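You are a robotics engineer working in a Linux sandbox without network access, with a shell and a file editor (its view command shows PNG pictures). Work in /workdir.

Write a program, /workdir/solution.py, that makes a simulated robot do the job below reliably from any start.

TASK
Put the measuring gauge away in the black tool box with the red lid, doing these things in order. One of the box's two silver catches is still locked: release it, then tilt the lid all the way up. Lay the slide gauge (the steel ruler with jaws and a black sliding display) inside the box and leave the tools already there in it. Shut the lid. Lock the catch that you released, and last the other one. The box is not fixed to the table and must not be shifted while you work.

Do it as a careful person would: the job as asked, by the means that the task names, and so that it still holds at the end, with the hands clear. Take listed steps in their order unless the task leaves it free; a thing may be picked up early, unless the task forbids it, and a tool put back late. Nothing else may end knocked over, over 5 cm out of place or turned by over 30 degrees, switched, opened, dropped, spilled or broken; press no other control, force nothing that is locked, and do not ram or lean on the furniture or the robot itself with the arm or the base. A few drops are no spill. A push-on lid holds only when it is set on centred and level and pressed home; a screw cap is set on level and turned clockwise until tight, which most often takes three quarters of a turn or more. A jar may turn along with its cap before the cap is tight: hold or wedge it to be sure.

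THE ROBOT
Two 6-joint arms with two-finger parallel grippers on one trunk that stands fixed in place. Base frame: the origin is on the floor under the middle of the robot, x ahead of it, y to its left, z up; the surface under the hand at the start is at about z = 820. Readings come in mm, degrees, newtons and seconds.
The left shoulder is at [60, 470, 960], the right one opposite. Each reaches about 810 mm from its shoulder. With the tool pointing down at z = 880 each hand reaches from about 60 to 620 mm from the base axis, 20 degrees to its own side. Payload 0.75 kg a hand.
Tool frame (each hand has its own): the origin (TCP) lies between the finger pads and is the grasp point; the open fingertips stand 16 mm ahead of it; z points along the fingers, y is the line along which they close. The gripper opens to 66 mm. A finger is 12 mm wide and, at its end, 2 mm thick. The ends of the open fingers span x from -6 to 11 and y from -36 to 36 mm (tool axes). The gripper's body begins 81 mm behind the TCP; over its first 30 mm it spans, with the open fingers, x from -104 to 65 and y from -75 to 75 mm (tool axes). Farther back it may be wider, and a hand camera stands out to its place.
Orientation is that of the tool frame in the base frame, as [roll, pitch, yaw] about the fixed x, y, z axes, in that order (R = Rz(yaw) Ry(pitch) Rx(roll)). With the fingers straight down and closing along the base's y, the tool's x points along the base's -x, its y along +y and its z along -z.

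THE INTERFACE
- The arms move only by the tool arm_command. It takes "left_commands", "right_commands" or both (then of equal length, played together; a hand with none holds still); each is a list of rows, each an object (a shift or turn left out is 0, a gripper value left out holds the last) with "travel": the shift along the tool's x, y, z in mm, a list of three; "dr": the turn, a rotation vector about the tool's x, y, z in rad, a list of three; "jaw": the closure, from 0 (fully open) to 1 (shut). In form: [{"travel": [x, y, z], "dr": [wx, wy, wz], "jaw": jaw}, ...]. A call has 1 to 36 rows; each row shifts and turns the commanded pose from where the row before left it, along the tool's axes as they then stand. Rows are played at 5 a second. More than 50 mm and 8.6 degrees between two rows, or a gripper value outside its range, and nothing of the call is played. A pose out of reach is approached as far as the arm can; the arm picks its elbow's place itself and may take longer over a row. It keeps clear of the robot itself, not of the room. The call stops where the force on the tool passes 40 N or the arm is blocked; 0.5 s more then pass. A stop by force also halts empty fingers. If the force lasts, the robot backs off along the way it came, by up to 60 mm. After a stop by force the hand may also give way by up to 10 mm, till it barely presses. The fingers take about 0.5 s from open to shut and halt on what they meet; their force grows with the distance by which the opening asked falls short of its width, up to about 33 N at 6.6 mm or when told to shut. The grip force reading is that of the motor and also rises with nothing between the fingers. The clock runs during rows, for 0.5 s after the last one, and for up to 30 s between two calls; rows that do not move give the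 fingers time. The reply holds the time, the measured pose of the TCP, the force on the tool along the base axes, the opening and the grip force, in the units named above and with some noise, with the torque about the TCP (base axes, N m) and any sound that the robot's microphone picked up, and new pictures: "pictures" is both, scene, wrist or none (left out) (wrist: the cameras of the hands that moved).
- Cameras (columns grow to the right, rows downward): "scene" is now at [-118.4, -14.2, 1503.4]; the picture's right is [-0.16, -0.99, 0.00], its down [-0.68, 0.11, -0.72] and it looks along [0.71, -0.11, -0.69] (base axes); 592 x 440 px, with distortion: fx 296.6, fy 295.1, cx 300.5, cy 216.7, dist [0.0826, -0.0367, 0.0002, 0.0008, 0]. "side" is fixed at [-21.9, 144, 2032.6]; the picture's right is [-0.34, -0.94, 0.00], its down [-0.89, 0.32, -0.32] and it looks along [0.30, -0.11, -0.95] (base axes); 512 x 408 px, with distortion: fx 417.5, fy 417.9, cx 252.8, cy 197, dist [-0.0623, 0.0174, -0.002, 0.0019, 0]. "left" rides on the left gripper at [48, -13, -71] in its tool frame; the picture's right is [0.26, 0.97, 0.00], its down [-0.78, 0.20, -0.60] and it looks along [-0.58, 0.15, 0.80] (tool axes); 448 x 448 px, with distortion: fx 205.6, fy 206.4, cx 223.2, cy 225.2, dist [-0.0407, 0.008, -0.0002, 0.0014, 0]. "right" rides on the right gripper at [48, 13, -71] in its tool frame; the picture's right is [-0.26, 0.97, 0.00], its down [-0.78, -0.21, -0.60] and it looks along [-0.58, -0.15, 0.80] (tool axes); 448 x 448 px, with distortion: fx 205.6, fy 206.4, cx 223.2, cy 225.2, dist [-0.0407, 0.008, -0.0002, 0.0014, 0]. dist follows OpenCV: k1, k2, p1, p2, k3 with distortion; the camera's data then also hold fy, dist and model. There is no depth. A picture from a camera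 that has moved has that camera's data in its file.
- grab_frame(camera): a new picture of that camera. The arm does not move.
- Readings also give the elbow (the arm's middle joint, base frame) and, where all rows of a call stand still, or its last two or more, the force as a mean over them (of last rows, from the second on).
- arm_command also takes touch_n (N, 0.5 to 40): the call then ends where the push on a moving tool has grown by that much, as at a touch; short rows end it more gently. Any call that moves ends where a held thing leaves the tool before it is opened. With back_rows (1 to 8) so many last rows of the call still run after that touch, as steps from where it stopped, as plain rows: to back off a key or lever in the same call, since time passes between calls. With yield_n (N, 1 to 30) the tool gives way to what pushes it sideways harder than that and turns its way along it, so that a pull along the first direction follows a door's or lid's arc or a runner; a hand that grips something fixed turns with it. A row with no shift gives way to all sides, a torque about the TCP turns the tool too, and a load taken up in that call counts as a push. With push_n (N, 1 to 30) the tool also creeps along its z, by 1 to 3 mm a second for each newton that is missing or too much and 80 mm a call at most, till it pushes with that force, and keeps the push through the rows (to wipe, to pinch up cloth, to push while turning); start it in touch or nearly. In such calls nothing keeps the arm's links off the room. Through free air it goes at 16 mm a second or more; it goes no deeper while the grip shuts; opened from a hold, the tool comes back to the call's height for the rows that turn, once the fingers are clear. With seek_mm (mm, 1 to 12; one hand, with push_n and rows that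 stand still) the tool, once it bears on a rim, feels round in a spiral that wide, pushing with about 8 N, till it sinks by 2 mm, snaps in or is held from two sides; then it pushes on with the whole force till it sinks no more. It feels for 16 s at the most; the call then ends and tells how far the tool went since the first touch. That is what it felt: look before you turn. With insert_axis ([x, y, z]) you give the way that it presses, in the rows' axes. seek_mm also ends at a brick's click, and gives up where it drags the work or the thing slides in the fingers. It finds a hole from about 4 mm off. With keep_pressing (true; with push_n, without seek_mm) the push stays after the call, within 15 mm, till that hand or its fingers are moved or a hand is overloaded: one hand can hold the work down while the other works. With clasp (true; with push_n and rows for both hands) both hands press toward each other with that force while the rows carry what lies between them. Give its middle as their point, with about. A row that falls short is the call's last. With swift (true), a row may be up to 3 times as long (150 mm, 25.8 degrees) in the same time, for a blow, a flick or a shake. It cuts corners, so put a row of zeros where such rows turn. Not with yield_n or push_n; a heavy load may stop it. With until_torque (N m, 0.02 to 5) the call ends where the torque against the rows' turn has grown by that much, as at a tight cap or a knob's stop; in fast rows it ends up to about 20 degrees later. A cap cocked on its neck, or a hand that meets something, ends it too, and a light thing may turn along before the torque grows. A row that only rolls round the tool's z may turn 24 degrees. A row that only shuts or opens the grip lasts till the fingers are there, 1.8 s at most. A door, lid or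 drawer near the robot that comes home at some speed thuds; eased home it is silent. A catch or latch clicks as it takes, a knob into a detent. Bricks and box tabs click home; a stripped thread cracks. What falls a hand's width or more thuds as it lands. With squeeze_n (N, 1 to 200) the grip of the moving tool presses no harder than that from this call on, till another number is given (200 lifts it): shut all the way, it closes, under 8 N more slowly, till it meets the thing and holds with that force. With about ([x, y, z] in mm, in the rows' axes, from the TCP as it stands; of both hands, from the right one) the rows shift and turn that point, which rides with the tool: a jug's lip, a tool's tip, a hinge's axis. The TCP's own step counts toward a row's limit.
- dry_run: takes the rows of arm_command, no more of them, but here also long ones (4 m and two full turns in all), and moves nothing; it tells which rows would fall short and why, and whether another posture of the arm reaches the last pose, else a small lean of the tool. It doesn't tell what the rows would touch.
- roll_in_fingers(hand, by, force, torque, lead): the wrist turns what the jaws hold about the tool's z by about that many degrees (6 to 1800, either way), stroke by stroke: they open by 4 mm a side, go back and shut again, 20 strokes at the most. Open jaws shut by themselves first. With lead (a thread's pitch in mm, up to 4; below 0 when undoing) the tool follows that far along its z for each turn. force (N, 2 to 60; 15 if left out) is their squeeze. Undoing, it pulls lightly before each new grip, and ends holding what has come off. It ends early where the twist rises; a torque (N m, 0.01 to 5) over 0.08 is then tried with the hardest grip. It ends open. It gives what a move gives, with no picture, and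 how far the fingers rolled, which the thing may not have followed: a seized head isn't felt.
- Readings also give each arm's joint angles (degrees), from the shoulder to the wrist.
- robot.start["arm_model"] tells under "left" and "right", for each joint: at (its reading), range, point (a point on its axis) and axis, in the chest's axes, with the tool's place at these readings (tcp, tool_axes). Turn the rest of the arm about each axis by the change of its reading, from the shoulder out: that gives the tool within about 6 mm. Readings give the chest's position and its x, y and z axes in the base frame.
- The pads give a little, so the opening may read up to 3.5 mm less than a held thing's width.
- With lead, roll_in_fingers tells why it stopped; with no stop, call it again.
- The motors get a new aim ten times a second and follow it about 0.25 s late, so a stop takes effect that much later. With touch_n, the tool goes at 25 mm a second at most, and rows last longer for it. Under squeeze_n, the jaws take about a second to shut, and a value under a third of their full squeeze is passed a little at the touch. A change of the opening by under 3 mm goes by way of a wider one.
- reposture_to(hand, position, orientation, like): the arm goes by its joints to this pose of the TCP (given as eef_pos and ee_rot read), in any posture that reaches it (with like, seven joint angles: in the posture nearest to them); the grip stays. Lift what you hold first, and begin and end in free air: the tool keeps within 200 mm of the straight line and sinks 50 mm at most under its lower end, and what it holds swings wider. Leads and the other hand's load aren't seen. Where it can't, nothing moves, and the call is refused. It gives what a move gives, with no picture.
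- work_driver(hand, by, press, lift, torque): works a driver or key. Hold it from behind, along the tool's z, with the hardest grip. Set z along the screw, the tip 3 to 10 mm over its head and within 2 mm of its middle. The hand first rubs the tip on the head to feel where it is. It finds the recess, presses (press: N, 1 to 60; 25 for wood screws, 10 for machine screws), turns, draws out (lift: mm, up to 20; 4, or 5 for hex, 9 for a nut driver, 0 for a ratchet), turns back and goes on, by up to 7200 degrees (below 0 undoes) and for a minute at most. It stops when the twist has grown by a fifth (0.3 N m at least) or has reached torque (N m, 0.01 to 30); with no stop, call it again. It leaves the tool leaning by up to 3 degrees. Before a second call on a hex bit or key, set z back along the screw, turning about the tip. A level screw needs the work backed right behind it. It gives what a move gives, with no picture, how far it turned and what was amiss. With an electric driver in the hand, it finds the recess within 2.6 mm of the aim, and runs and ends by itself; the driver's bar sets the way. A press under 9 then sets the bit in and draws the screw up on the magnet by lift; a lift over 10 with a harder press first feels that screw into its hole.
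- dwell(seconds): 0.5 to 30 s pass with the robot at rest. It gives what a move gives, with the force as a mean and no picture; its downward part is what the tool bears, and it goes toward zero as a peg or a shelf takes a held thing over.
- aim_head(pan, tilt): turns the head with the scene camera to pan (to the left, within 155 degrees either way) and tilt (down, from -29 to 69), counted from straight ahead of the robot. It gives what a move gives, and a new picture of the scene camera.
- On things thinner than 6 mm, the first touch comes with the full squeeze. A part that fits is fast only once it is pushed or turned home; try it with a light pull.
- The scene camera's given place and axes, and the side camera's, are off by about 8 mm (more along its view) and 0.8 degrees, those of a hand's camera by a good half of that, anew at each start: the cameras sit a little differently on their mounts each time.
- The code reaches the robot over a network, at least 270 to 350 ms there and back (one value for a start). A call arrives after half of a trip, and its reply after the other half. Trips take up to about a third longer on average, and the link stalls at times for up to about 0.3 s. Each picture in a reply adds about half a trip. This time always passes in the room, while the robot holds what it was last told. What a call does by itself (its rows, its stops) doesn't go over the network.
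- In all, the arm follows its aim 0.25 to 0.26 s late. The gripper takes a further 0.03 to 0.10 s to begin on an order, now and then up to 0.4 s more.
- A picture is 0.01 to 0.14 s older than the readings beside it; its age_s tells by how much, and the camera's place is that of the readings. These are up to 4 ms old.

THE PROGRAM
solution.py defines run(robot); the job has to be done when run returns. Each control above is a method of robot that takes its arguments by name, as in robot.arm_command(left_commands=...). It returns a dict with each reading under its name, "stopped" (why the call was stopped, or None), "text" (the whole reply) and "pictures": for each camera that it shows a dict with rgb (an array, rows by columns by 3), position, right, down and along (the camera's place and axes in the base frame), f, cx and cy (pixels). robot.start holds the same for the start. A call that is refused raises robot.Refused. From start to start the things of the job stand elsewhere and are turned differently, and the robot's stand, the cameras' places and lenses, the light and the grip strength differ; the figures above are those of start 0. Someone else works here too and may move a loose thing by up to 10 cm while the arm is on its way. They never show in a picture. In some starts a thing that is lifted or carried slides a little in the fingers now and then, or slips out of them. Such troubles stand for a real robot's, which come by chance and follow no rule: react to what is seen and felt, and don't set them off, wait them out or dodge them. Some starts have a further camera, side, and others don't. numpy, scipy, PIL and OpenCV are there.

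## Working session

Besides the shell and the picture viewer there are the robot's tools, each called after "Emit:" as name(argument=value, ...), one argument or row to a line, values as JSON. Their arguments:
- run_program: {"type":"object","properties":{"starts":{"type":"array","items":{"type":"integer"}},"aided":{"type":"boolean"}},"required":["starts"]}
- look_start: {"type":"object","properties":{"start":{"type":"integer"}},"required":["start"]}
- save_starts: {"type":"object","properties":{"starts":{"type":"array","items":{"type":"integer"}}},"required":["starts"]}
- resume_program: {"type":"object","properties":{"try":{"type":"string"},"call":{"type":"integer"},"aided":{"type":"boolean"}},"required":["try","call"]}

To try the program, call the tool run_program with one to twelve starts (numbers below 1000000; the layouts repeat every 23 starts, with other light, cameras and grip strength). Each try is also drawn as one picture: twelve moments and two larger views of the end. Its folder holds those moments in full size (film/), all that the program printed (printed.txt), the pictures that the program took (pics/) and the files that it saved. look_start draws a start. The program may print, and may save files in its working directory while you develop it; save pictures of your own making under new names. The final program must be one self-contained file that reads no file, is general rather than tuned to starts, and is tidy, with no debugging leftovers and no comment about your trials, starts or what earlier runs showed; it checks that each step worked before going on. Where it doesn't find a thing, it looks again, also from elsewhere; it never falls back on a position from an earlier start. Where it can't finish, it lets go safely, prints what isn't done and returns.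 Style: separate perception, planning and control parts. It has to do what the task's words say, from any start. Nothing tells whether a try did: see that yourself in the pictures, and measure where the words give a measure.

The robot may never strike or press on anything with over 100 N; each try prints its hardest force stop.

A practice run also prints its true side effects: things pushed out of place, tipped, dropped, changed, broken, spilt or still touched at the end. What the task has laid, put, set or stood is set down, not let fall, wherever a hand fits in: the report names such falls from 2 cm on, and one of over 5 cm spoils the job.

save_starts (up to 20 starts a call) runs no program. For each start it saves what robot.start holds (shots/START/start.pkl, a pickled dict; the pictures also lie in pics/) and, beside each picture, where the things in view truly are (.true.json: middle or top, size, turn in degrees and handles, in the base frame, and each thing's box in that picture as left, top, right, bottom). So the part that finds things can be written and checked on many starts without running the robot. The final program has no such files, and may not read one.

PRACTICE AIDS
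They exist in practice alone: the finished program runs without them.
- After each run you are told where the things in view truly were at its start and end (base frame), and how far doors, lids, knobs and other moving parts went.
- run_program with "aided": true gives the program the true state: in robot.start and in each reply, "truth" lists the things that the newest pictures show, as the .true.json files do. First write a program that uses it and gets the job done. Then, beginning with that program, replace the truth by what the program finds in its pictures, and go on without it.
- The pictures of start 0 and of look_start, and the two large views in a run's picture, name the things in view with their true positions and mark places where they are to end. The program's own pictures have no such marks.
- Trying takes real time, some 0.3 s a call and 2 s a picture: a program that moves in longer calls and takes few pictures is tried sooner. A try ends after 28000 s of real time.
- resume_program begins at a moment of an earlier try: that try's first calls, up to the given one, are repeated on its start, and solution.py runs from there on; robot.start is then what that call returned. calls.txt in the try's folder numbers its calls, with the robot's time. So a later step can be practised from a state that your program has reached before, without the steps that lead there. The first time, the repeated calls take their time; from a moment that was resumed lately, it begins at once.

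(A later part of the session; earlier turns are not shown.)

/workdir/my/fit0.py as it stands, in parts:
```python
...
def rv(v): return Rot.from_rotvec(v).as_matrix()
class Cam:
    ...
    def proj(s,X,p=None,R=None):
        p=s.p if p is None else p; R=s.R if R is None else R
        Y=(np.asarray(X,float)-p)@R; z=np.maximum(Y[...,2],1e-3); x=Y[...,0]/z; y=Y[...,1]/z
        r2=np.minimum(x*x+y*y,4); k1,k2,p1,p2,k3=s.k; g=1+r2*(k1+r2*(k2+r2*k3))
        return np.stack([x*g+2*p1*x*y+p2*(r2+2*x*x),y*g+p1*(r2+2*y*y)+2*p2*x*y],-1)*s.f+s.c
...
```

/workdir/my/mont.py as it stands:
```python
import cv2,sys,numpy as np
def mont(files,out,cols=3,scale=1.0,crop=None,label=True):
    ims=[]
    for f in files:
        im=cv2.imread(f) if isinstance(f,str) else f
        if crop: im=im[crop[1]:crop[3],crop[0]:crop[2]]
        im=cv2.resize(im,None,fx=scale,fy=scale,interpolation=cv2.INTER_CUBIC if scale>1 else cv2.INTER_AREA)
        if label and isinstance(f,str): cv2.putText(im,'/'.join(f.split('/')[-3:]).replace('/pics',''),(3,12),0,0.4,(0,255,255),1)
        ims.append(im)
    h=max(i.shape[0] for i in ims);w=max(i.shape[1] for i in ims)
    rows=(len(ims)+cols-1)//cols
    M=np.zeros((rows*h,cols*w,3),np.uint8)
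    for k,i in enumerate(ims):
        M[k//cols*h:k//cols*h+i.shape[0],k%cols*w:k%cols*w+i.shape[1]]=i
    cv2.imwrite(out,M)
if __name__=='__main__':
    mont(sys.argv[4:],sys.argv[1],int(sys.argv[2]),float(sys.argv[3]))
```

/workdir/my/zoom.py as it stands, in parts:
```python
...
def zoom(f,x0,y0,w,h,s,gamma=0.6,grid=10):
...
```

Emit:
run_program(
  starts=[1,3,4],
  aided=true,
)

```text
start 1: the program ran to its end; ended at 65 s after 26 calls; force stops 0; side effects: none; picture: runs/004_start1/film.png
truly, at the start (base frame, mm): left catch middle [346.0, 203.0, 938.0], turned to 0.1 degrees (shut 0.0, open 70.0); tool box lid middle [458.0, 93.0, 978.0], turned to -0.0 degrees (shut 0.0, open 105.0); slide gauge middle [316.0, -217.0, 826.0], turned 142.0 degrees; right catch middle [332.0, -17.0, 912.0], turned to 70.0 degrees (shut 0.0, open 70.0); spray bottle trigger middle [630.0, -519.0, 1000.0], turned to -0.0 degrees (shut 0.0, open 20.0); sliding jaw middle [353.0, -268.0, 828.0], slid to 0.0 (shut 0.0, open 125.0); spray bottle middle [620.0, -490.0, 932.0], turned 110.0 degrees; folded tyre middle [598.0, 598.0, 857.0], turned -91.0 degrees
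truly, at the end (base frame, mm): left catch middle [346.0, 203.0, 938.0], turned to 0.1 degrees (shut 0.0, open 70.0); tool box lid middle [458.0, 93.0, 978.0], turned to -0.0 degrees (shut 0.0, open 105.0); slide gauge middle [316.0, -217.0, 826.0], turned 142.0 degrees; right catch middle [332.0, -17.0, 912.0], turned to 70.0 degrees (shut 0.0, open 70.0); spray bottle trigger middle [630.0, -519.0, 1000.0], turned to -0.0 degrees (shut 0.0, open 20.0); spray bottle middle [620.0, -490.0, 932.0], turned 110.0 degrees; sliding jaw middle [353.0, -268.0, 828.0], slid to 0.0 (shut 0.0, open 125.0); folded tyre middle [598.0, 598.0, 857.0], turned -91.0 degrees
truly, parts that move: left catch turns from 0 (shut) to 70 (open) degrees: 0.1 at the start, 0.1 to 0.1 on the way, 0.1 at the end; tool box lid turns from 0 (shut) to 105 (open) degrees: -0 at the start, -0 to -0 on the way, -0 at the end; right catch turns from 0 (shut) to 70 (open) degrees: 70 at the start, 70 to 70 on the way, 70 at the end; spray bottle trigger turns from 0 (shut) to 20 (open) degrees: -0 at the start, -0 to -0 on the way, -0 at the end; sliding jaw slides from 0 (shut) to 125 (open) mm: 0 at the start, 0 to 0 on the way, 0 at the end; red rebound knob turns from 0 (shut) to 180 (open) degrees: 0 at the start, 0 to 0 on the way, 0 at the end
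0.3, -0.0] F [-2.9, 0.3, 0.5] op 25.9 q [-12, -18, 0, 88, 35, 49, -34]   left ca=0.1 tool bo=-0.0 right c=70.0 piv[562.0, 93.0, 940.0]
17 wall r t42.0 pos [477.5, -471.1, 1303.1] err [-2.5, -1.1, 3.1] [0.1, -0.3, 0.1] F [0.7, -0.4, 4.1] op 0.0 q [-12, -18, 0, 88, 35, 49, -34]   left ca=0.1 tool bo=-0.0 right c=70.0 piv[562.0, 93.0, 940.0]
18 home r t44.8 pos [301.0, -470.2, 1165.4] err [1.0, -0.2, 5.4] [0.1, -1.6, 0.2] F [1.4, -1.2, 6.4] op 65.9 q [0, -20, 0, 90, 0, 108, 0]   left ca=0.1 tool bo=-0.0 right c=70.0 piv[562.0, 93.0, 940.0]
19 box r t48.1 pos [329.8, -106.2, 1149.1] err [-0.2, 0.8, -0.9] [-0.6, -0.1, -0.4] F [-15.9, -22.5, -19.0] op 65.9 q [54, 29, 0, 30, 0, 122, 15]   left ca=0.1 tool bo=-0.0 right c=70.0 piv[562.0, 93.0, 940.0]
20 box r t49.6 pos [316.5, -63.4, 1126.8] err [26.5, -96.4, 46.8] [-0.6, -0.2, 26.9] F [-6.3, -11.0, -5.7] op 65.9 q [58, 39, 0, 16, -1, 125, 31]  ['right hand out of reach, approached as far as the arm can: row 2 (row 2: joint 5 at its end (1 is at the shoulder); short by 14.0 mm and 3.0 degrees)'] left ca=0.1 tool bo=-0.0 right c=70.0 piv[562.0, 93.0, 940.0]
21 box r t52.0 pos [338.9, -105.5, 1024.8] err [48.9, -88.5, 34.8] [-1.5, 0.9, 26.6] F [7.5, 14.6, 2.3] op 65.9 q [57, 9, 0, 87, -11, 68, 33]   left ca=0.1 tool bo=-0.0 right c=70.0 piv[562.0, 93.0, 940.0]
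22 box r t54.0 pos [306.7, -2.3, 1033.3] err [-3.3, -95.3, 43.3] [-0.8, 0.0, 26.6] F [-8.8, -22.0, -8.5] op 65.9 q [67, 24, 0, 64, -14, 78, 42]   left ca=0.1 tool bo=-0.0 right c=70.0 piv[562.0, 93.0, 940.0]
23 box r t56.9 pos [294.2, -61.8, 994.5] err [24.2, -104.8, 34.5] [-1.7, 0.9, 26.8] F [8.4, 14.6, 1.1] op 65.9 q [56, 2, 0, 109, 17, 33, -27]   left ca=0.1 tool bo=-0.0 right c=70.0 piv[562.0, 93.0, 940.0]
24 box r t59.5 pos [402.7, -243.4, 1043.2] err [112.7, -76.4, 43.2] [-0.4, 0.3, 26.5] F [-11.8, -3.4, -6.8] op 65.9 q [23, -3, 0, 102, 24, 63, -56]   left ca=0.1 tool bo=-0.0 right c=70.0 piv[562.0, 93.0, 940.0]
25 box r t61.6 pos [515.6, -195.7, 1086.0] err [55.6, -18.7, 26.0] [5.7, -0.6, 12.3] F [-18.3, -7.9, -9.6] op 65.9 q [26, 42, 0, 20, 16, 112, -70]  ['right hand out of reach, approached as far as the arm can: row 5 (row 5: the arm is stretched; short by 3.0 mm and 1.0 degrees)'] left ca=0.1 tool bo=-0.0 right c=70.0 piv[562.0, 93.0, 940.0]
26 home r t65.0 pos [427.3, -525.6, 1139.5] err [127.3, -55.6, -20.5] [7.3, 0.4, 13.4] F [-1.7, 0.1, -9.2] op 65.9 q [-12, 6, 0, 67, 7, 109, -24]   left ca=0.1 tool bo=-0.0 right c=70.0 piv[562.0, 93.0, 940.0]

start 3: the program ran to its end; ended at 65 s after 26 calls; force stops 0; side effects: none; picture: runs/004_start3/film.png
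truly, at the start (base frame, mm): left catch middle [250.0, 80.0, 938.0], turned to 0.1 degrees (shut 0.0, open 70.0); tool box lid middle [362.0, -30.0, 978.0], turned to -0.0 degrees (shut 0.0, open 105.0); slide gauge middle [416.0, -416.0, 826.0], turned -49.0 degrees; right catch middle [236.0, -140.0, 912.0], turned to 70.0 degrees (shut 0.0, open 70.0); sliding jaw middle [389.0, -359.0, 828.0], slid to 0.0 (shut 0.0, open 125.0); spray bottle trigger middle [630.0, -569.0, 1000.0], turned to -0.0 degrees (shut 0.0, open 20.0); spray bottle middle [620.0, -540.0, 932.0], turned 110.0 degrees; folded tyre middle [598.0, 548.0, 857.0], turned -91.0 degrees
truly, at the end (base frame, mm): left catch middle [250.0, 80.0, 938.0], turned to 0.1 degrees (shut 0.0, open 70.0); tool box lid middle [362.0, -30.0, 978.0], turned to -0.0 degrees (shut 0.0, open 105.0); slide gauge middle [416.0, -416.0, 826.0], turned -49.0 degrees; right catch middle [236.0, -140.0, 912.0], turned to 70.0 degrees (shut 0.0, open 70.0); sliding jaw middle [389.0, -359.0, 828.0], slid to 0.0 (shut 0.0, open 125.0); spray bottle trigger middle [630.0, -569.0, 1000.0], turned to -0.0 degrees (shut 0.0, open 20.0); spray bottle middle [620.0, -540.0, 932.0], turned 110.0 degrees; folded tyre middle [598.0, 548.0, 857.0], turned -91.0 degrees
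truly, parts that move: left catch turns from 0 (shut) to 70 (open) degrees: 0.1 at the start, 0.1 to 0.1 on the way, 0.1 at the end; tool box lid turns from 0 (shut) to 105 (open) degrees: -0 at the start, -0 to -0 on the way, -0 at the end; right catch turns from 0 (shut) to 70 (open) degrees: 70 at the start, 70 to 70 on the way, 70 at the end; sliding jaw slides from 0 (shut) to 125 (open) mm: 0 at the start, 0 to 0 on the way, 0 at the end; spray bottle trigger turns from 0 (shut) to 20 (open) degrees: -0 at the start, -0 to -0 on the way, -0 at the end; red rebound knob turns from 0 (shut) to 180 (open) degrees: 0 at the start, 0 to 0 on the way, 0 at the end
.0, -30.0, 940.0]
15 wall r t37.4 pos [479.1, -471.7, 1302.5] err [-0.9, -1.7, 2.5] [0.0, -0.3, 0.2] F [0.4, 1.0, 6.1] op 45.9 q [-12, -18, 0, 88, 35, 49, -35]   left ca=0.1 tool bo=-0.0 right c=70.0 piv[466.0, -30.0, 940.0]
16 wall r t39.3 pos [479.9, -472.6, 1301.6] err [-0.1, -2.6, 1.6] [-0.2, -0.2, -0.2] F [-1.6, -1.8, 2.4] op 26.0 q [-12, -18, 0, 88, 34, 48, -34]   left ca=0.1 tool bo=-0.0 right c=70.0 piv[466.0, -30.0, 940.0]
17 wall r t41.3 pos [480.1, -472.5, 1301.3] err [0.1, -2.5, 1.3] [-0.1, -0.1, -0.2] F [-1.0, -1.3, 3.1] op 0.0 q [-12, -18, 0, 88, 34, 48, -34]   left ca=0.1 tool bo=-0.0 right c=70.0 piv[466.0, -30.0, 940.0]
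18 home r t44.1 pos [301.9, -470.8, 1162.2] err [1.9, -0.8, 2.2] [0.1, -1.0, 0.0] F [3.8, -0.1, 5.5] op 66.1 q [0, -20, 0, 90, 0, 108, 0]   left ca=0.1 tool bo=-0.0 right c=70.0 piv[466.0, -30.0, 940.0]
19 box r t46.7 pos [230.5, -231.9, 1150.1] err [-3.5, -1.9, 0.1] [-0.7, -0.1, -0.2] F [-5.5, -8.3, -7.7] op 66.1 q [55, -10, 0, 84, 0, 107, 16]   left ca=0.1 tool bo=-0.0 right c=70.0 piv[466.0, -30.0, 940.0]
20 box r t49.1 pos [192.9, -91.8, 1077.9] err [-1.1, -1.8, -2.1] [-1.0, -0.3, 0.2] F [-3.5, -14.4, -6.6] op 66.1 q [71, 9, 0, 75, 0, 97, 71]   left ca=0.1 tool bo=-0.0 right c=70.0 piv[466.0, -30.0, 940.0]
21 box r t51.1 pos [193.6, -139.7, 980.2] err [-0.4, 0.3, -9.8] [-1.9, -0.0, 0.1] F [2.7, 14.9, 0.6] op 66.1 q [79, 0, 0, 108, -21, 71, 85]   left ca=0.1 tool bo=-0.0 right c=70.0 piv[466.0, -30.0, 940.0]
22 box r t53.1 pos [215.9, -33.0, 987.2] err [1.9, -3.0, -2.8] [-0.7, -0.4, -0.0] F [-2.4, -16.4, -4.1] op 66.1 q [79, 18, 0, 81, -21, 78, 83]   left ca=0.1 tool bo=-0.0 right c=70.0 piv[466.0, -30.0, 940.0]
23 box r t55.9 pos [176.5, -81.0, 948.9] err [2.5, -1.0, -11.1] [-2.0, -0.5, -0.4] F [1.7, 15.1, -1.5] op 66.1 q [86, -2, 0, 124, -46, 37, 72]   left ca=0.1 tool bo=-0.0 right c=70.0 piv[466.0, -30.0, 940.0]
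24 box r t58.5 pos [194.9, -287.5, 997.8] err [0.9, 2.5, -2.2] [-0.8, -0.4, 0.1] F [5.8, 9.9, 2.2] op 66.1 q [61, -44, 0, 143, -11, 53, 20]   left ca=0.1 tool bo=-0.0 right c=70.0 piv[466.0, -30.0, 940.0]
25 box r t61.2 pos [362.1, -299.5, 1059.8] err [-1.9, 0.5, -0.2] [-0.2, -0.1, -0.0] F [-11.9, -4.3, -7.4] op 66.1 q [24, -5, 0, 97, 9, 84, -66]   left ca=0.1 tool bo=-0.0 right c=70.0 piv[466.0, -30.0, 940.0]
26 home r t64.6 pos [303.0, -468.0, 1154.0] err [3.0, 2.0, -6.0] [0.1, 1.3, 0.7] F [3.3, 1.0, -7.1] op 66.1 q [0, -18, 0, 91, 0, 109, 0]   left ca=0.1 tool bo=-0.0 right c=70.0 piv[466.0, -30.0, 940.0]

start 4: the program ran to its end; ended at 65 s after 26 calls; force stops 0; side effects: none; picture: runs/004_start4/film.png
truly, at the start (base frame, mm): left catch middle [315.0, 130.0, 938.0], turned to 0.1 degrees (shut 0.0, open 70.0); tool box lid middle [427.0, 20.0, 978.0], turned to -0.0 degrees (shut 0.0, open 105.0); slide gauge middle [387.0, -424.0, 826.0], turned -39.0 degrees; right catch middle [301.0, -90.0, 912.0], turned to 70.0 degrees (shut 0.0, open 70.0); sliding jaw middle [351.0, -372.0, 828.0], slid to 0.0 (shut 0.0, open 125.0); spray bottle trigger middle [630.0, -519.0, 1000.0], turned to -0.0 degrees (shut 0.0, open 20.0); spray bottle middle [620.0, -490.0, 932.0], turned 110.0 degrees; folded tyre middle [598.0, 598.0, 857.0], turned -91.0 degrees
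truly, at the end (base frame, mm): left catch middle [315.0, 130.0, 938.0], turned to 0.1 degrees (shut 0.0, open 70.0); tool box lid middle [427.0, 20.0, 978.0], turned to -0.0 degrees (shut 0.0, open 105.0); slide gauge middle [387.0, -424.0, 826.0], turned -39.0 degrees; right catch middle [301.0, -90.0, 912.0], turned to 70.0 degrees (shut 0.0, open 70.0); sliding jaw middle [351.0, -372.0, 828.0], slid to 0.0 (shut 0.0, open 125.0); spray bottle trigger middle [630.0, -519.0, 1000.0], turned to -0.0 degrees (shut 0.0, open 20.0); spray bottle middle [620.0, -490.0, 932.0], turned 110.0 degrees; folded tyre middle [598.0, 598.0, 857.0], turned -91.0 degrees
truly, parts that move: left catch turns from 0 (shut) to 70 (open) degrees: 0.1 at the start, 0.1 to 0.1 on the way, 0.1 at the end; tool box lid turns from 0 (shut) to 105 (open) degrees: -0 at the start, -0 to -0 on the way, -0 at the end; right catch turns from 0 (shut) to 70 (open) degrees: 70 at the start, 70 to 70 on the way, 70 at the end; sliding jaw slides from 0 (shut) to 125 (open) mm: 0 at the start, 0 to 0 on the way, 0 at the end; spray bottle trigger turns from 0 (shut) to 20 (open) degrees: -0 at the start, -0 to -0 on the way, -0 at the end; red rebound knob turns from 0 (shut) to 180 (open) degrees: 0 at the start, 0 to 0 on the way, 0 at the end
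c=70.0 piv[531.0, 20.0, 940.0]
15 wall r t37.1 pos [476.8, -469.7, 1303.3] err [-3.2, 0.3, 3.3] [-0.2, -0.5, 0.0] F [-0.4, 0.8, 4.5] op 46.1 q [-12, -19, 0, 88, 34, 48, -34]   left ca=0.1 tool bo=-0.0 right c=70.0 piv[531.0, 20.0, 940.0]
16 wall r t39.1 pos [477.2, -470.2, 1301.8] err [-2.8, -0.2, 1.8] [-0.2, -0.0, 0.2] F [-5.5, 2.6, -7.0] op 26.1 q [-12, -19, 0, 88, 34, 49, -34]   left ca=0.1 tool bo=-0.0 right c=70.0 piv[531.0, 20.0, 940.0]
17 wall r t41.1 pos [477.3, -470.8, 1301.7] err [-2.7, -0.8, 1.7] [-0.0, -0.1, -0.2] F [-3.6, 1.2, -1.3] op 0.0 q [-12, -19, 0, 88, 34, 48, -34]   left ca=0.1 tool bo=-0.0 right c=70.0 piv[531.0, 20.0, 940.0]
18 home r t43.8 pos [302.2, -469.5, 1162.5] err [2.2, 0.5, 2.5] [-0.1, -1.3, -0.1] F [1.6, -1.4, 6.4] op 66.1 q [0, -20, 0, 90, 0, 108, 0]   left ca=0.1 tool bo=-0.0 right c=70.0 piv[531.0, 20.0, 940.0]
19 box r t46.7 pos [298.3, -180.7, 1147.9] err [-0.7, -0.7, -2.1] [-0.3, -0.2, -0.3] F [-9.7, -13.2, -15.0] op 66.1 q [51, 6, 0, 65, 0, 109, 12]   left ca=0.1 tool bo=-0.0 right c=70.0 piv[531.0, 20.0, 940.0]
20 box r t49.1 pos [259.9, -40.1, 1075.5] err [0.9, -0.1, -4.5] [-1.0, -0.1, -0.1] F [-5.5, -13.4, -5.7] op 66.1 q [65, 26, 0, 50, 0, 105, 65]   left ca=0.1 tool bo=-0.0 right c=70.0 piv[531.0, 20.0, 940.0]
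21 box r t51.1 pos [258.1, -89.4, 975.8] err [-0.9, 0.6, -14.2] [-2.1, 0.5, -0.0] F [7.3, 17.3, 2.1] op 66.1 q [71, 12, 0, 93, -20, 72, 77]   left ca=0.1 tool bo=-0.0 right c=70.0 piv[531.0, 20.0, 940.0]
22 box r t53.0 pos [279.2, 18.2, 985.2] err [0.2, -1.8, -4.8] [-0.9, -0.3, -0.2] F [-6.8, -24.5, -6.5] op 66.1 q [73, 33, 0, 58, -20, 84, 74]   left ca=0.1 tool bo=-0.0 right c=70.0 piv[531.0, 20.0, 940.0]
23 box r t55.8 pos [240.1, -30.1, 944.1] err [1.1, -0.1, -15.9] [-2.1, 0.0, -0.5] F [2.5, 17.0, -1.1] op 66.1 q [76, 9, 0, 110, -39, 33, 59]   left ca=0.1 tool bo=-0.0 right c=70.0 piv[531.0, 20.0, 940.0]
24 box r t58.3 pos [261.0, -237.9, 995.3] err [2.0, 2.1, -4.7] [-1.1, 0.1, 0.0] F [7.4, 11.7, 1.6] op 66.1 q [52, -26, 0, 133, -5, 44, 9]   left ca=0.1 tool bo=-0.0 right c=70.0 piv[531.0, 20.0, 940.0]
25 box r t61.1 pos [427.1, -248.7, 1058.7] err [-1.9, 1.3, -1.3] [-0.3, 0.2, -0.2] F [-16.3, -7.1, -9.5] op 66.1 q [27, 10, 0, 77, 9, 88, -63]   left ca=0.1 tool bo=-0.0 right c=70.0 piv[531.0, 20.0, 940.0]
26 home r t64.4 pos [304.2, -467.9, 1153.3] err [4.2, 2.1, -6.7] [0.2, 1.4, 0.6] F [1.1, 0.2, -9.2] op 66.1 q [0, -18, 0, 91, 0, 109, 0]   left ca=0.1 tool bo=-0.0 right c=70.0 piv[531.0, 20.0, 940.0]
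```

```bash
cd /workdir; ls runs; P=$(ls -d runs/*_start1)/pics; python3 - <<E
import sys,glob;sys.path.insert(0,'my')
from mont import *;from zoom import *
mont([zoom('$P/001_left.png',0,0,448,448,2,.45,20),zoom('$P/003_left.png',0,0,448,448,2,.45,20)],'my/a.png',2)
E
```

```text
003_start0
004_start1
004_start3
004_start4
```

View /workdir/my/a.png

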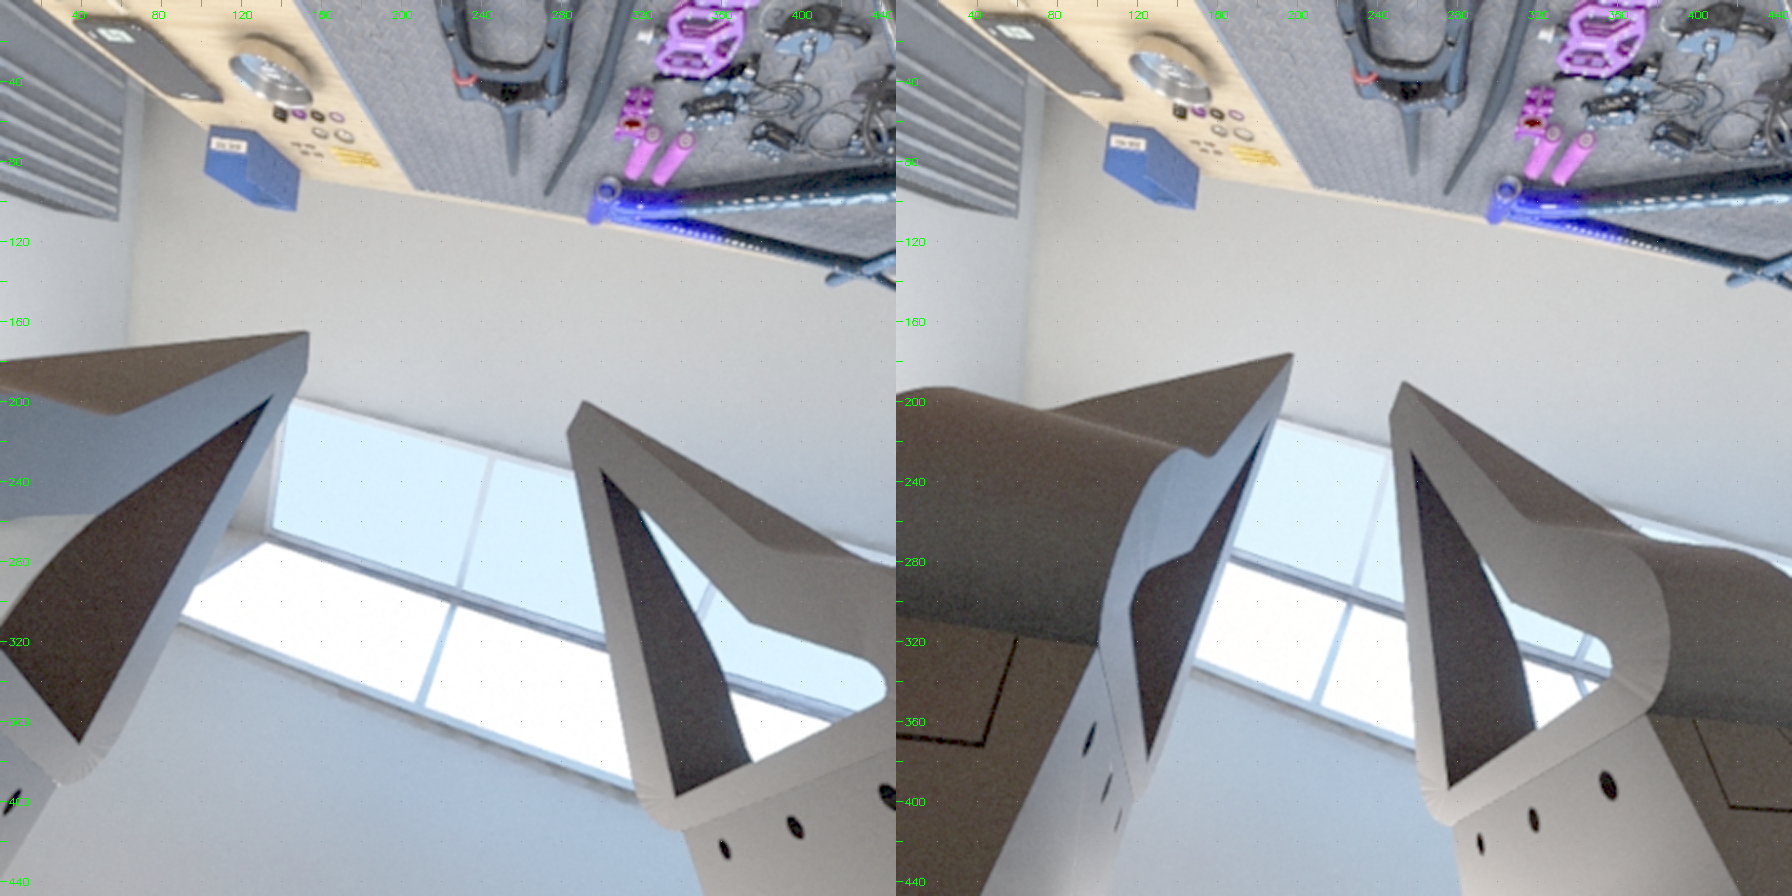

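```bash
cd /workdir; cat > my/fing.py <<'E'
import sys;sys.path.insert(0,'my')
from fit0 import *;from mont import *
from scipy.sparse import lil_matrix
def toolcam(r,k):
    c=Cam(r['pictures'][k]);R=Rot.from_euler('xyz',r[k+'_ee_rot'],degrees=True).as_matrix()
    c.p=R.T@(c.p-r[k+'_eef_pos']);c.R=R.T@c.R;c.half=r[k+'_opening']/2
    c.g=cv2.GaussianBlur(c.rgb.astype(np.float32).mean(2),(0,0),.7);return c
L=pickle.load(open('runs/004_start1/log.pkl','rb'))
c=toolcam(L[1]['r'],'left')
obs={'A':[(-1,33,154,165.5),(1,33,291,199.5),(-1,13,198,175.5),(1,13,253,190)],
'B':[(-1,33,154,185),(1,33,283,215.5),(1,13,246,207)],
'C':[(-1,33,48,379),(1,33,318,402),(-1,13,126,388),(1,13,263,399)],
'h':[(-1,33,39.5,370.5),(1,33,337,397.5),(-1,13,125.5,378),(1,13,276,393)],
'a':[(-1,33,136,197),(1,33,300,233),(1,13,257,224)],
'E':[(1,33,341,414),(1,13,278,411),(-1,33,32,391)],
'k':[(-1,33,57,207),(1,33,385,274),(-1,13,155,228),(1,13,318,260)],
'm':[(-1,13,100,322),(1,13,374,356)]}
names=list(obs)
def res(x):
    o=[x[:3]/3,x[3:6]/.005]
    for i,n in enumerate(names):
        P=x[6+3*i:9+3*i]
        for s,h,u,v in obs[n]: o.append(c.proj([P[0],s*(h+P[1]),P[2]],c.p+x[:3],rv(x[3:6])@c.R)-[u,v])
    o.append([(x[6]+x[9])*3,(x[8]-16)*3])
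    return np.concatenate(o)
s=least_squares(res,np.zeros(6+3*len(names)));print(s.x[:6].round(3),np.abs(s.fun).max())
for i,n in enumerate(names):print(n,s.x[6+3*i:9+3*i].round(1))
P={n:s.x[6+3*i:9+3*i] for i,n in enumerate(names)}
G0=np.array([P['A'],P['B'],P['B'],P['C'],P['A']+[0,1.2,0],[P['k'][0],17,P['k'][2]],P['E'],P['E']+[0,0,-14]]).reshape(4,2,3)
TS=[np.linspace(.25,.75,3),np.linspace(.04,.95,14),np.linspace(.05,.75,10),np.linspace(.2,.9,4)]
INS=np.array([[0,3,0],[0,12,-30],[0,8,-20],[0,20,-70]])
def pts(G,half):
    X=[];T=[];I=[]
    for s in(-1,1):
        m=np.array([1,s,1])
        for (a,b),t,i in zip(G,TS,INS):
            X.append((a+t[:,None]*(b-a)+[0,half,0])*m);T.append(np.tile((b-a)*m/np.linalg.norm(b-a),(len(t),1)));I.append(np.tile((i+[0,half,0])*m,(len(t),1)))
    return np.vstack(X),np.vstack(T),np.vstack(I)
def geo(c,G,d):
    X,T,I=pts(G,c.half);p,R=c.p+d[:3],rv(d[3:])@c.R
    uv=c.proj(X,p,R);t=c.proj(X+.5*T,p,R)-uv;t/=np.linalg.norm(t,axis=1)[:,None];n=t[:,::-1]*[1,-1]
    n*=-np.sign(((c.proj(X+.02*(I-X),p,R)-uv)*n).sum(1))[:,None]
    return X,uv,n
def samp(g,uv): return map_coordinates(g,[uv[...,1],uv[...,0]],order=1,mode='nearest')
def meas(c,G,d,W):
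    X,uv,n=geo(c,G,d);o=np.arange(-W,W+.01,.25);q=uv[:,None]+o[None,:,None]*n[:,None]
    D=samp(c.g,q+n[:,None])-samp(c.g,q-n[:,None]);j=D.argmax(1)
    ok=(D.max(1)>8)&(j>0)&(j<len(o)-1)&(uv>4).all(1)&(uv<443).all(1)
    return uv+o[j,None]*n,n,ok
def coarse(c,G):
    X,uv,n=geo(c,G,np.zeros(6));a=np.arange(-13,13.1,1.3);g=np.stack(np.meshgrid(a,a,a),-1).reshape(-1,3)
    q=c.proj(X[None]-g[:,None]);l=np.log(c.g+10)
    s=np.clip(samp(l,q+2.5*n)-samp(l,q-2.5*n),0,.5).mean(1);return np.r_[g[s.argmax()],0,0,0]
sets=[]
for s_ in(1,3,4):
    L=pickle.load(open(f'runs/004_start{s_}/log.pkl','rb'))
    for k in('left','right'): sets.append([toolcam(e['r'],k) for e in L if k in e['r']['pictures'] and e['r'][k+'_opening']>20][:5])
for s_ in range(5,40):
    r=pickle.load(open(f'shots/{s_}/start.pkl','rb'))
    for k in('left','right'): sets.append([toolcam(r,k)])
G=G0.copy();D=np.array([coarse(S[0],G) for S in sets])
for W in(8,4,2.5):
    M=[[meas(c,G,d,W) for c in S] for S,d in zip(sets,D)]
    def rs(G,d,S,m): return np.concatenate([d/np.r_[3,3,3,.005,.005,.005]*.4]+[((c.proj(pts(G,c.half)[0],c.p+d[:3],rv(d[3:])@c.R)-q)*n).sum(1)[ok] for c,(q,n,ok) in zip(S,m)])
    for it in range(4):
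        N=24+6*len(sets);H=np.zeros((N,N));b=np.zeros(N);H[:24,:24]+=np.eye(24)*.05;b[:24]+=.05*(G-G0).ravel();al=[]
        for i,(S,m) in enumerate(zip(sets,M)):
            x=np.r_[G.ravel(),D[i]];f=lambda x:rs(x[:24].reshape(4,2,3),x[24:],S,m);r0=f(x)
            J=np.column_stack([(f(x+1e-5*e)-r0)/1e-5 for e in np.eye(30)]);w=1/(1+(r0/(W/5))**2);w[:6]=1
            ix=np.r_[0:24,24+6*i:30+6*i];H[np.ix_(ix,ix)]+=J.T@(J*w[:,None]);b[ix]+=J.T@(w*r0);al.append(r0[6:])
        dx=-np.linalg.solve(H,b);G=G+dx[:24].reshape(4,2,3);D=D+dx[24:].reshape(-1,6)
    print(W,np.median(np.abs(np.concatenate(al))),[round(float(np.median(np.abs(a))),2) for a in al][:12])
print(G.round(2).tolist());print(D[0::2].mean(0).round(3),D[1::2].mean(0).round(3),D.std(0).round(3),np.abs(D).max(0).round(3),np.linalg.norm(D[:,:3],axis=1).round(1))
E
time python3 my/fing.py
```

```text
[-3.584e+00 -1.482e+00 -1.638e+00 -1.000e-03 -1.000e-03 -5.000e-03] 2.038629404535243
A [ 4.5  0.6 16. ]
B [-4.5 -0.2 14.2]
C [-31.1   8.2 -55.7]
h [-20.4   7.4 -56.6]
a [-1.3  2.  -3.5]
E [-19.9   6.5 -60.6]
k [ 15.4   6.5 -38.9]
m [ 15.5   8.4 -60. ]
8 0.21417538084392795 [0.95, 0.33, 0.51, 0.39, 1.31, 0.41, 0.15, 0.16, 0.16, 0.14, 0.23, 0.16]
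4 0.18656510574241147 [0.63, 0.29, 0.39, 0.37, 0.56, 0.33, 0.12, 0.12, 0.14, 0.14, 0.12, 0.16]
2.5 0.18493605858181228 [0.4, 0.27, 0.35, 0.37, 0.38, 0.32, 0.14, 0.11, 0.16, 0.14, 0.18, 0.14]
[[[4.05, 0.06, 16.45], [-4.23, 0.39, 15.12]], [[-2.77, 0.56, 13.84], [-28.65, 7.69, -56.94]], [[7.37, 3.45, 17.28], [17.84, 25.51, -34.48]], [[-19.67, 8.21, -60.68], [-19.5, 8.13, -74.66]]]
[ 0.832 -0.151 -0.821 -0.003  0.     0.001] [-1.572e+00 -2.600e-02  4.330e-01 -1.000e-03 -1.000e-03 -1.000e-03] [4.419e+00 3.530e+00 4.411e+00 4.000e-03 4.000e-03 5.000e-03] [1.3572e+01 7.5340e+00 1.0814e+01 1.3000e-02 1.0000e-02 2.8000e-02] [ 1.2 11.2  6.2  3.8  4.6  2.8  6.5  6.2  6.9 13.5  9.   4.1  6.9  5.1
  6.6  3.3  2.6  5.9  6.8  6.4  3.   5.6  1.8  3.9  6.5  4.1  8.6  6.8
  7.2  8.4  8.4  8.   8.1 13.5 10.8  3.2  2.7  3.2  8.8  6.4  9.6  9.6
  5.5  5.2  9.1  5.   4.8  5.   8.   4.   1.3  4.8  5.   3.9  5.5 13.
  5.3 12.3  3.6 14.2  7.4  5.8  5.8  9.   6.3  3.1 15.4  8.5  8.2  7.5
  5.3  7.8  5.5  8.5  0.8  5.6]
real	0m21.400s
user	0m19.772s
sys	0m1.673s
```

```bash
cd /workdir; cat >> my/fing.py <<'E'
np.set_printoptions(linewidth=250,suppress=True)
for i in(0,3):
  for c,(q,n,ok) in zip(sets[i],M[i]):
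    d=D[i];r=((c.proj(pts(G,c.half)[0],c.p+d[:3],rv(d[3:])@c.R)-q)*n).sum(1);print(c.half,' '.join('%d'%(x*10) if o else '.' for x,o in zip(r,ok)))
E
python3 my/fing.py | tail -10
```

```text
32.95 -3 -8 3 0 3 0 0 -1 0 . 3 1 1 3 1 1 4 -23 . . . . . . . . . 5 . . . 3 -3 12 5 8 10 . 3 -16 1 8 13 -11 3 6 . -5 -12 -12 -12 -15 -15 -15 -17 -17 -17 -19 23 . . .
32.95 -5 -3 0 -2 0 -1 . -1 0 . . 1 -6 8 0 1 0 -8 -15 -13 -12 -12 -15 -17 -19 -19 -19 0 . . . 5 0 10 5 8 10 3 3 3 11 8 6 . 3 6 6 4 -2 -2 -5 0 -5 -2 -2 -2 -2 -4 10 . . .
23.05 0 -6 -3 -5 -2 0 -2 -4 -1 -4 . 1 -3 -1 . -3 -2 6 0 0 -3 4 0 4 2 -2 2 -11 -11 . . -5 -3 -2 -2 -14 -6 -1 -6 -9 -6 -3 -11 -21 -10 -10 -5 -7 6 7 7 7 9 9 9 10 12 12 -13 . . .
12.95 1 2 4 -3 0 0 -2 0 -4 -4 . -1 1 0 . . 0 1 -1 6 1 6 0 0 0 4 -2 -8 . . . -3 -3 -4 0 -7 -4 -4 -1 -1 -1 -1 -1 -3 -3 -5 0 . 4 1 4 2 4 4 4 7 5 5 . . . .
32.95 19 21 . . . . . . . . . . . . . . . . . . . . . . . . . . 0 . . -19 -18 0 3 -1 -1 0 0 -1 -1 -3 1 -3 -8 1 1 0 -22 -22 . . . . . . . . 13 . . .
33.05 -1 -6 -10 -7 -7 -7 -10 -12 -12 -10 -15 -12 -17 -9 -12 -14 -12 13 13 13 16 16 18 16 18 . 21 . . . . 5 -2 0 -3 -6 -3 -8 -3 -3 -2 -5 -2 -14 -4 -11 -3 -11 13 16 16 19 21 19 24 . 19 17 -9 . . .
33.05 5 -1 2 4 4 4 4 2 2 -2 2 -2 -2 0 -2 0 0 3 3 3 1 1 6 6 3 6 3 -2 . . . 5 -2 0 -3 1 -1 1 1 0 2 2 0 0 . 0 0 -1 1 1 1 1 0 4 0 2 4 7 0 . . .
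22.95 0 1 7 2 7 12 7 9 12 5 -2 . 5 10 10 5 10 -6 -6 -9 -6 -9 -8 -8 -8 -8 -11 12 . . . 4 2 5 3 1 4 1 1 2 0 5 3 5 -3 0 1 0 -6 -4 -4 -6 -4 -8 -8 -3 -8 -8 6 . . .
13.0 0 -4 7 0 7 0 0 0 7 5 2 8 5 0 6 . 1 -4 -6 -6 -6 -6 -6 -6 -6 -11 -8 3 . . . 3 2 1 -1 1 1 1 0 5 0 0 6 3 4 24 . . 4 2 -2 0 0 0 -2 0 0 -4 0 . . .
33.05 0 -6 7 0 2 2 2 0 -2 2 -2 0 2 0 0 -2 0 1 1 1 3 3 1 3 1 1 1 . . . . . . . -11 1 -1 1 1 0 0 0 2 -22 5 . 3 . -3 -1 0 4 1 0 1 -2 4 0 5 . . .
```

```bash
cd /workdir; python3 - <<'E'
s=open('my/fing.py').read()
s=s.replace("c.g=cv2.GaussianBlur(c.rgb.astype(np.float32).mean(2),(0,0),.7)","c.p=np.array([48,-12.5 if k=='left' else 12.5,-70.5]);c.R=MR(k);c.g=cv2.GaussianBlur(255*((c.rgb.astype(np.float32)/255)**GAM).mean(2),(0,0),.7)")
s=s.replace("def toolcam","GAM=float(sys.argv[1])\ndef MR(k):\n    s=1 if k=='left' else -1\n    u,_,v=np.linalg.svd(np.array([[.257*s,-.776,-.577],[.966,.206*s,.153*s],[0,-.597,.802]]));return u@v\ndef toolcam")
s=s.replace("np.linspace(.2,.9,4)]","np.zeros(0)]").replace("D.max(1)>8","D.max(1)>4")
s=s.replace("for W in(8,4,2.5):","for W in(8,4,2.5,2.5):").replace("np.r_[3,3,3,.005,.005,.005]*.4","np.r_[4.4,4.4,4.4,.007,.007,.007]*.6").replace("*.05","*.005").replace("+=.05*","+=.005*")
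open('my/fing.py','w').write(s)
E
for g in 1 2.2; do python3 my/fing.py $g | tail -n +13 | cut -c1-330| grep -v '^ '; done
```

```text
2.5 0.15105403620211355 [0.16, 0.2, 0.16, 0.15, 0.19, 0.17, 0.12, 0.14, 0.2, 0.17, 0.16, 0.15]
[[[4.41, 0.2, 16.73], [-6.68, 0.56, 14.38]], [[-1.62, 0.23, 14.14], [-28.49, 7.59, -60.05]], [[8.59, 2.06, 16.5], [20.16, 26.65, -40.7]], [[-20.01, 6.44, -60.34], [-20.01, 6.44, -74.34]]]
[ 9.160e-01 -4.550e-01 -1.179e+00 -3.000e-03  1.000e-03 -1.000e-03] [-1.003e+00  2.480e-01  1.222e+00 -1.000e-03 -1.000e-03  0.000e+00] [3.991e+00 3.302e+00 4.482e+00 4.000e-03 4.000e-03 4.000e-03] [1.1800e+01 7.5160e+00 1.1631e+01 1.5000e-02 1.0000e-02 1.1000e-02] [ 2.2 11.2  7.7  4.1  2.6  3.2  6.5  6.7  5.2 12.4  7.9  3.4  6.
32.95 0 1 2 0 -2 0 0 2 0 . 2 0 0 0 0 0 3 -1 0 -4 -1 0 -7 . 2 0 -2 3 -3 4 0 -5 . -2 -10 0 6 -3 1 . 3 -2 -22 . 0 2 -2 0 0 0 0 0 0 0
32.95 0 0 2 0 -2 -19 0 0 -2 . -2 -4 0 . -1 0 -1 -1 0 -4 -1 0 2 2 2 0 -2 0 -6 4 -7 4 -2 0 0 0 0 6 3 -1 3 5 -2 4 -2 0 -2 0 0 0 0 -2 -2 -2
23.05 -5 -7 0 -2 0 -2 0 0 -5 -2 -2 0 0 0 -4 -4 -4 3 1 -1 -1 -1 -2 2 0 4 0 0 -4 2 -3 -3 1 -1 -3 1 -4 0 2 -4 4 -2 -3 . 0 0 0 0 0 0 0 0 -2 0
12.95 -1 -3 1 0 0 0 0 1 0 0 0 4 0 0 . 0 4 1 1 -1 -1 3 0 -2 0 0 -1 1 -3 0 3 1 1 3 -1 -2 0 0 . 0 6 3 0 . 0 0 0 0 0 2 0 0 0 0
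32.95 10 1 2 -2 -4 0 0 2 0 0 0 3 0 -1 0 0 3 -1 0 -4 -1 0 2 2 2 0 0 0 -3 4 0 4 -2 . 0 0 0 -1 3 -1 3 -4 -2 -2 5 0 2 -2 0 0 -2 -4 -2 0
33.05 0 -10 -3 -1 1 1 1 1 -1 1 -1 -1 -3 -1 -1 -1 1 -1 0 0 0 0 0 0 0 -1 0 2 -5 3 -3 2 -2 2 2 0 0 2 0 0 0 -1 0 -1 5 -2 0 0 -1 5 2 0 1 -4
33.05 0 -10 -3 -1 1 1 1 1 -1 -3 -1 -3 -3 -1 -1 -3 1 -1 0 0 0 0 0 1 0 1 -1 -4 -5 -3 -3 0 0 2 0 0 0 0 0 0 -1 -1 -1 -1 2 -2 0 0 -1 -4 2 0 1 3
22.95 1 -6 0 0 5 3 5 0 3 0 . -1 -1 5 2 0 2 -1 1 0 0 0 0 0 1 -1 0 -3 -4 2 0 1 0 0 0 2 0 2 2 2 2 0 -2 2 -2 0 -3 -3 1 -2 0 -3 -6 0
13.0 3 -5 5 5 -2 -2 -2 -2 5 4 . 0 4 2 6 1 4 1 1 1 0 3 0 0 0 1 1 -1 -5 0 1 4 6 4 4 1 . 4 6 9 . . . . 5 2 0 3 0 2 1 0 -2 -1
33.05 2 -10 6 -1 1 1 1 1 -1 3 1 3 -1 -1 -1 -1 3 0 0 0 0 0 0 1 0 1 -1 . . . -3 0 0 2 2 0 -2 -4 . 0 0 5 -9 . . -2 -2 0 -1 -4 0 0 1 3
2.5 0.16221721729654842 [0.16, 0.2, 0.21, 0.22, 0.23, 0.16, 0.13, 0.15, 0.18, 0.15, 0.19, 0.15]
[[[3.6, -0.47, 18.17], [-2.38, 0.11, 12.57]], [[-1.53, 0.06, 14.52], [-28.24, 7.5, -58.62]], [[8.42, 1.36, 18.04], [18.86, 23.6, -33.96]], [[-20.01, 6.44, -60.34], [-20.01, 6.44, -74.34]]]
[ 0.954 -0.383 -1.227 -0.003  0.    -0.   ] [-1.057e+00  3.310e-01  1.201e+00 -0.000e+00 -0.000e+00  1.000e-03] [4.022e+00 3.331e+00 4.521e+00 4.000e-03 4.000e-03 4.000e-03] [1.1896e+01 7.6420e+00 1.1709e+01 1.3000e-02 1.1000e-02 1.2000e-02] [ 2.3 11.2  7.7  4.   2.4  3.   7.   6.9  5.1 12.1  7.7  3.4  5.7  5.5
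32.95 1 -4 3 0 1 1 -1 -3 1 . . 6 1 0 -1 0 2 1 -3 -1 -1 . . . -1 3 -1 3 -13 0 2 -2 0 . -6 -19 . . 0 . -11 -11 . -16 0 2 2 0 0 0 0 0 -2 2
32.95 1 -4 3 0 3 -1 -13 3 1 . . 1 -8 5 -1 -1 2 1 -3 -1 -1 1 1 1 -1 3 -1 3 -13 0 2 -2 0 0 0 0 -1 3 0 . -1 -1 1 3 0 0 0 0 -2 -2 0 0 -2 2
23.05 2 -2 0 -1 -1 -1 -1 0 -1 -1 . 0 -2 0 . 0 -3 -1 -1 -1 -1 -1 4 0 1 4 1 2 -3 0 -4 -7 0 -2 0 -1 0 3 -4 -4 0 3 0 23 0 2 2 0 -2 0 2 2 0 2
12.95 3 0 0 -1 -1 -1 3 0 0 2 . 2 2 1 . 1 1 3 1 0 0 1 -2 0 0 -2 -1 1 -4 0 -2 -2 2 2 -4 -2 -2 2 5 5 2 0 5 . 0 1 1 2 0 0 0 0 0 0
32.95 11 -4 -6 -20 -1 -11 -1 -1 1 1 -1 -1 1 0 -1 -1 . 1 -3 -1 -1 1 1 1 -1 3 -1 3 -13 0 2 -2 0 0 . 0 -1 0 0 3 . -1 -3 3 2 4 4 0 -2 -2 0 0 0 4
33.05 0 -9 3 -1 -1 -1 -1 -4 3 -2 0 -4 . 5 2 0 2 0 -2 0 -2 -2 0 0 2 . 2 3 -4 2 0 0 1 -3 -2 2 -2 0 -2 -9 0 -6 0 -1 0 0 0 0 -2 -4 0 2 . .
33.05 0 -9 3 -1 -1 -1 -1 3 3 -2 0 -4 -2 -2 2 0 2 0 -2 0 0 0 0 0 2 2 0 3 -6 0 0 0 0 0 -2 2 0 2 2 2 3 0 0 -1 -2 0 0 0 -2 -4 0 -2 2 2
22.95 0 -5 8 -9 -1 3 0 0 2 2 -4 . 2 0 4 0 1 0 2 0 -2 0 0 0 0 0 2 2 0 2 0 0 2 2 2 0 2 0 5 5 -7 3 0 0 2 0 0 -2 0 2 -2 -4 0 -2
13.0 7 -8 5 -6 3 3 2 0 0 -2 4 2 4 1 4 -11 -1 0 2 2 0 0 0 0 2 2 2 1 -1 1 -2 0 0 0 -2 2 2 2 0 5 5 10 3 . 2 5 0 2 0 -2 -2 0 2 0
33.05 0 -7 3 -1 -1 -1 5 5 3 -2 0 0 -2 -4 . 0 2 0 -2 0 0 0 2 0 2 2 0 . . . . 0 -3 0 -2 0 -2 -2 -2 . -1 . -1 -11 . . 0 0 -2 -4 0 2 2 0
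```

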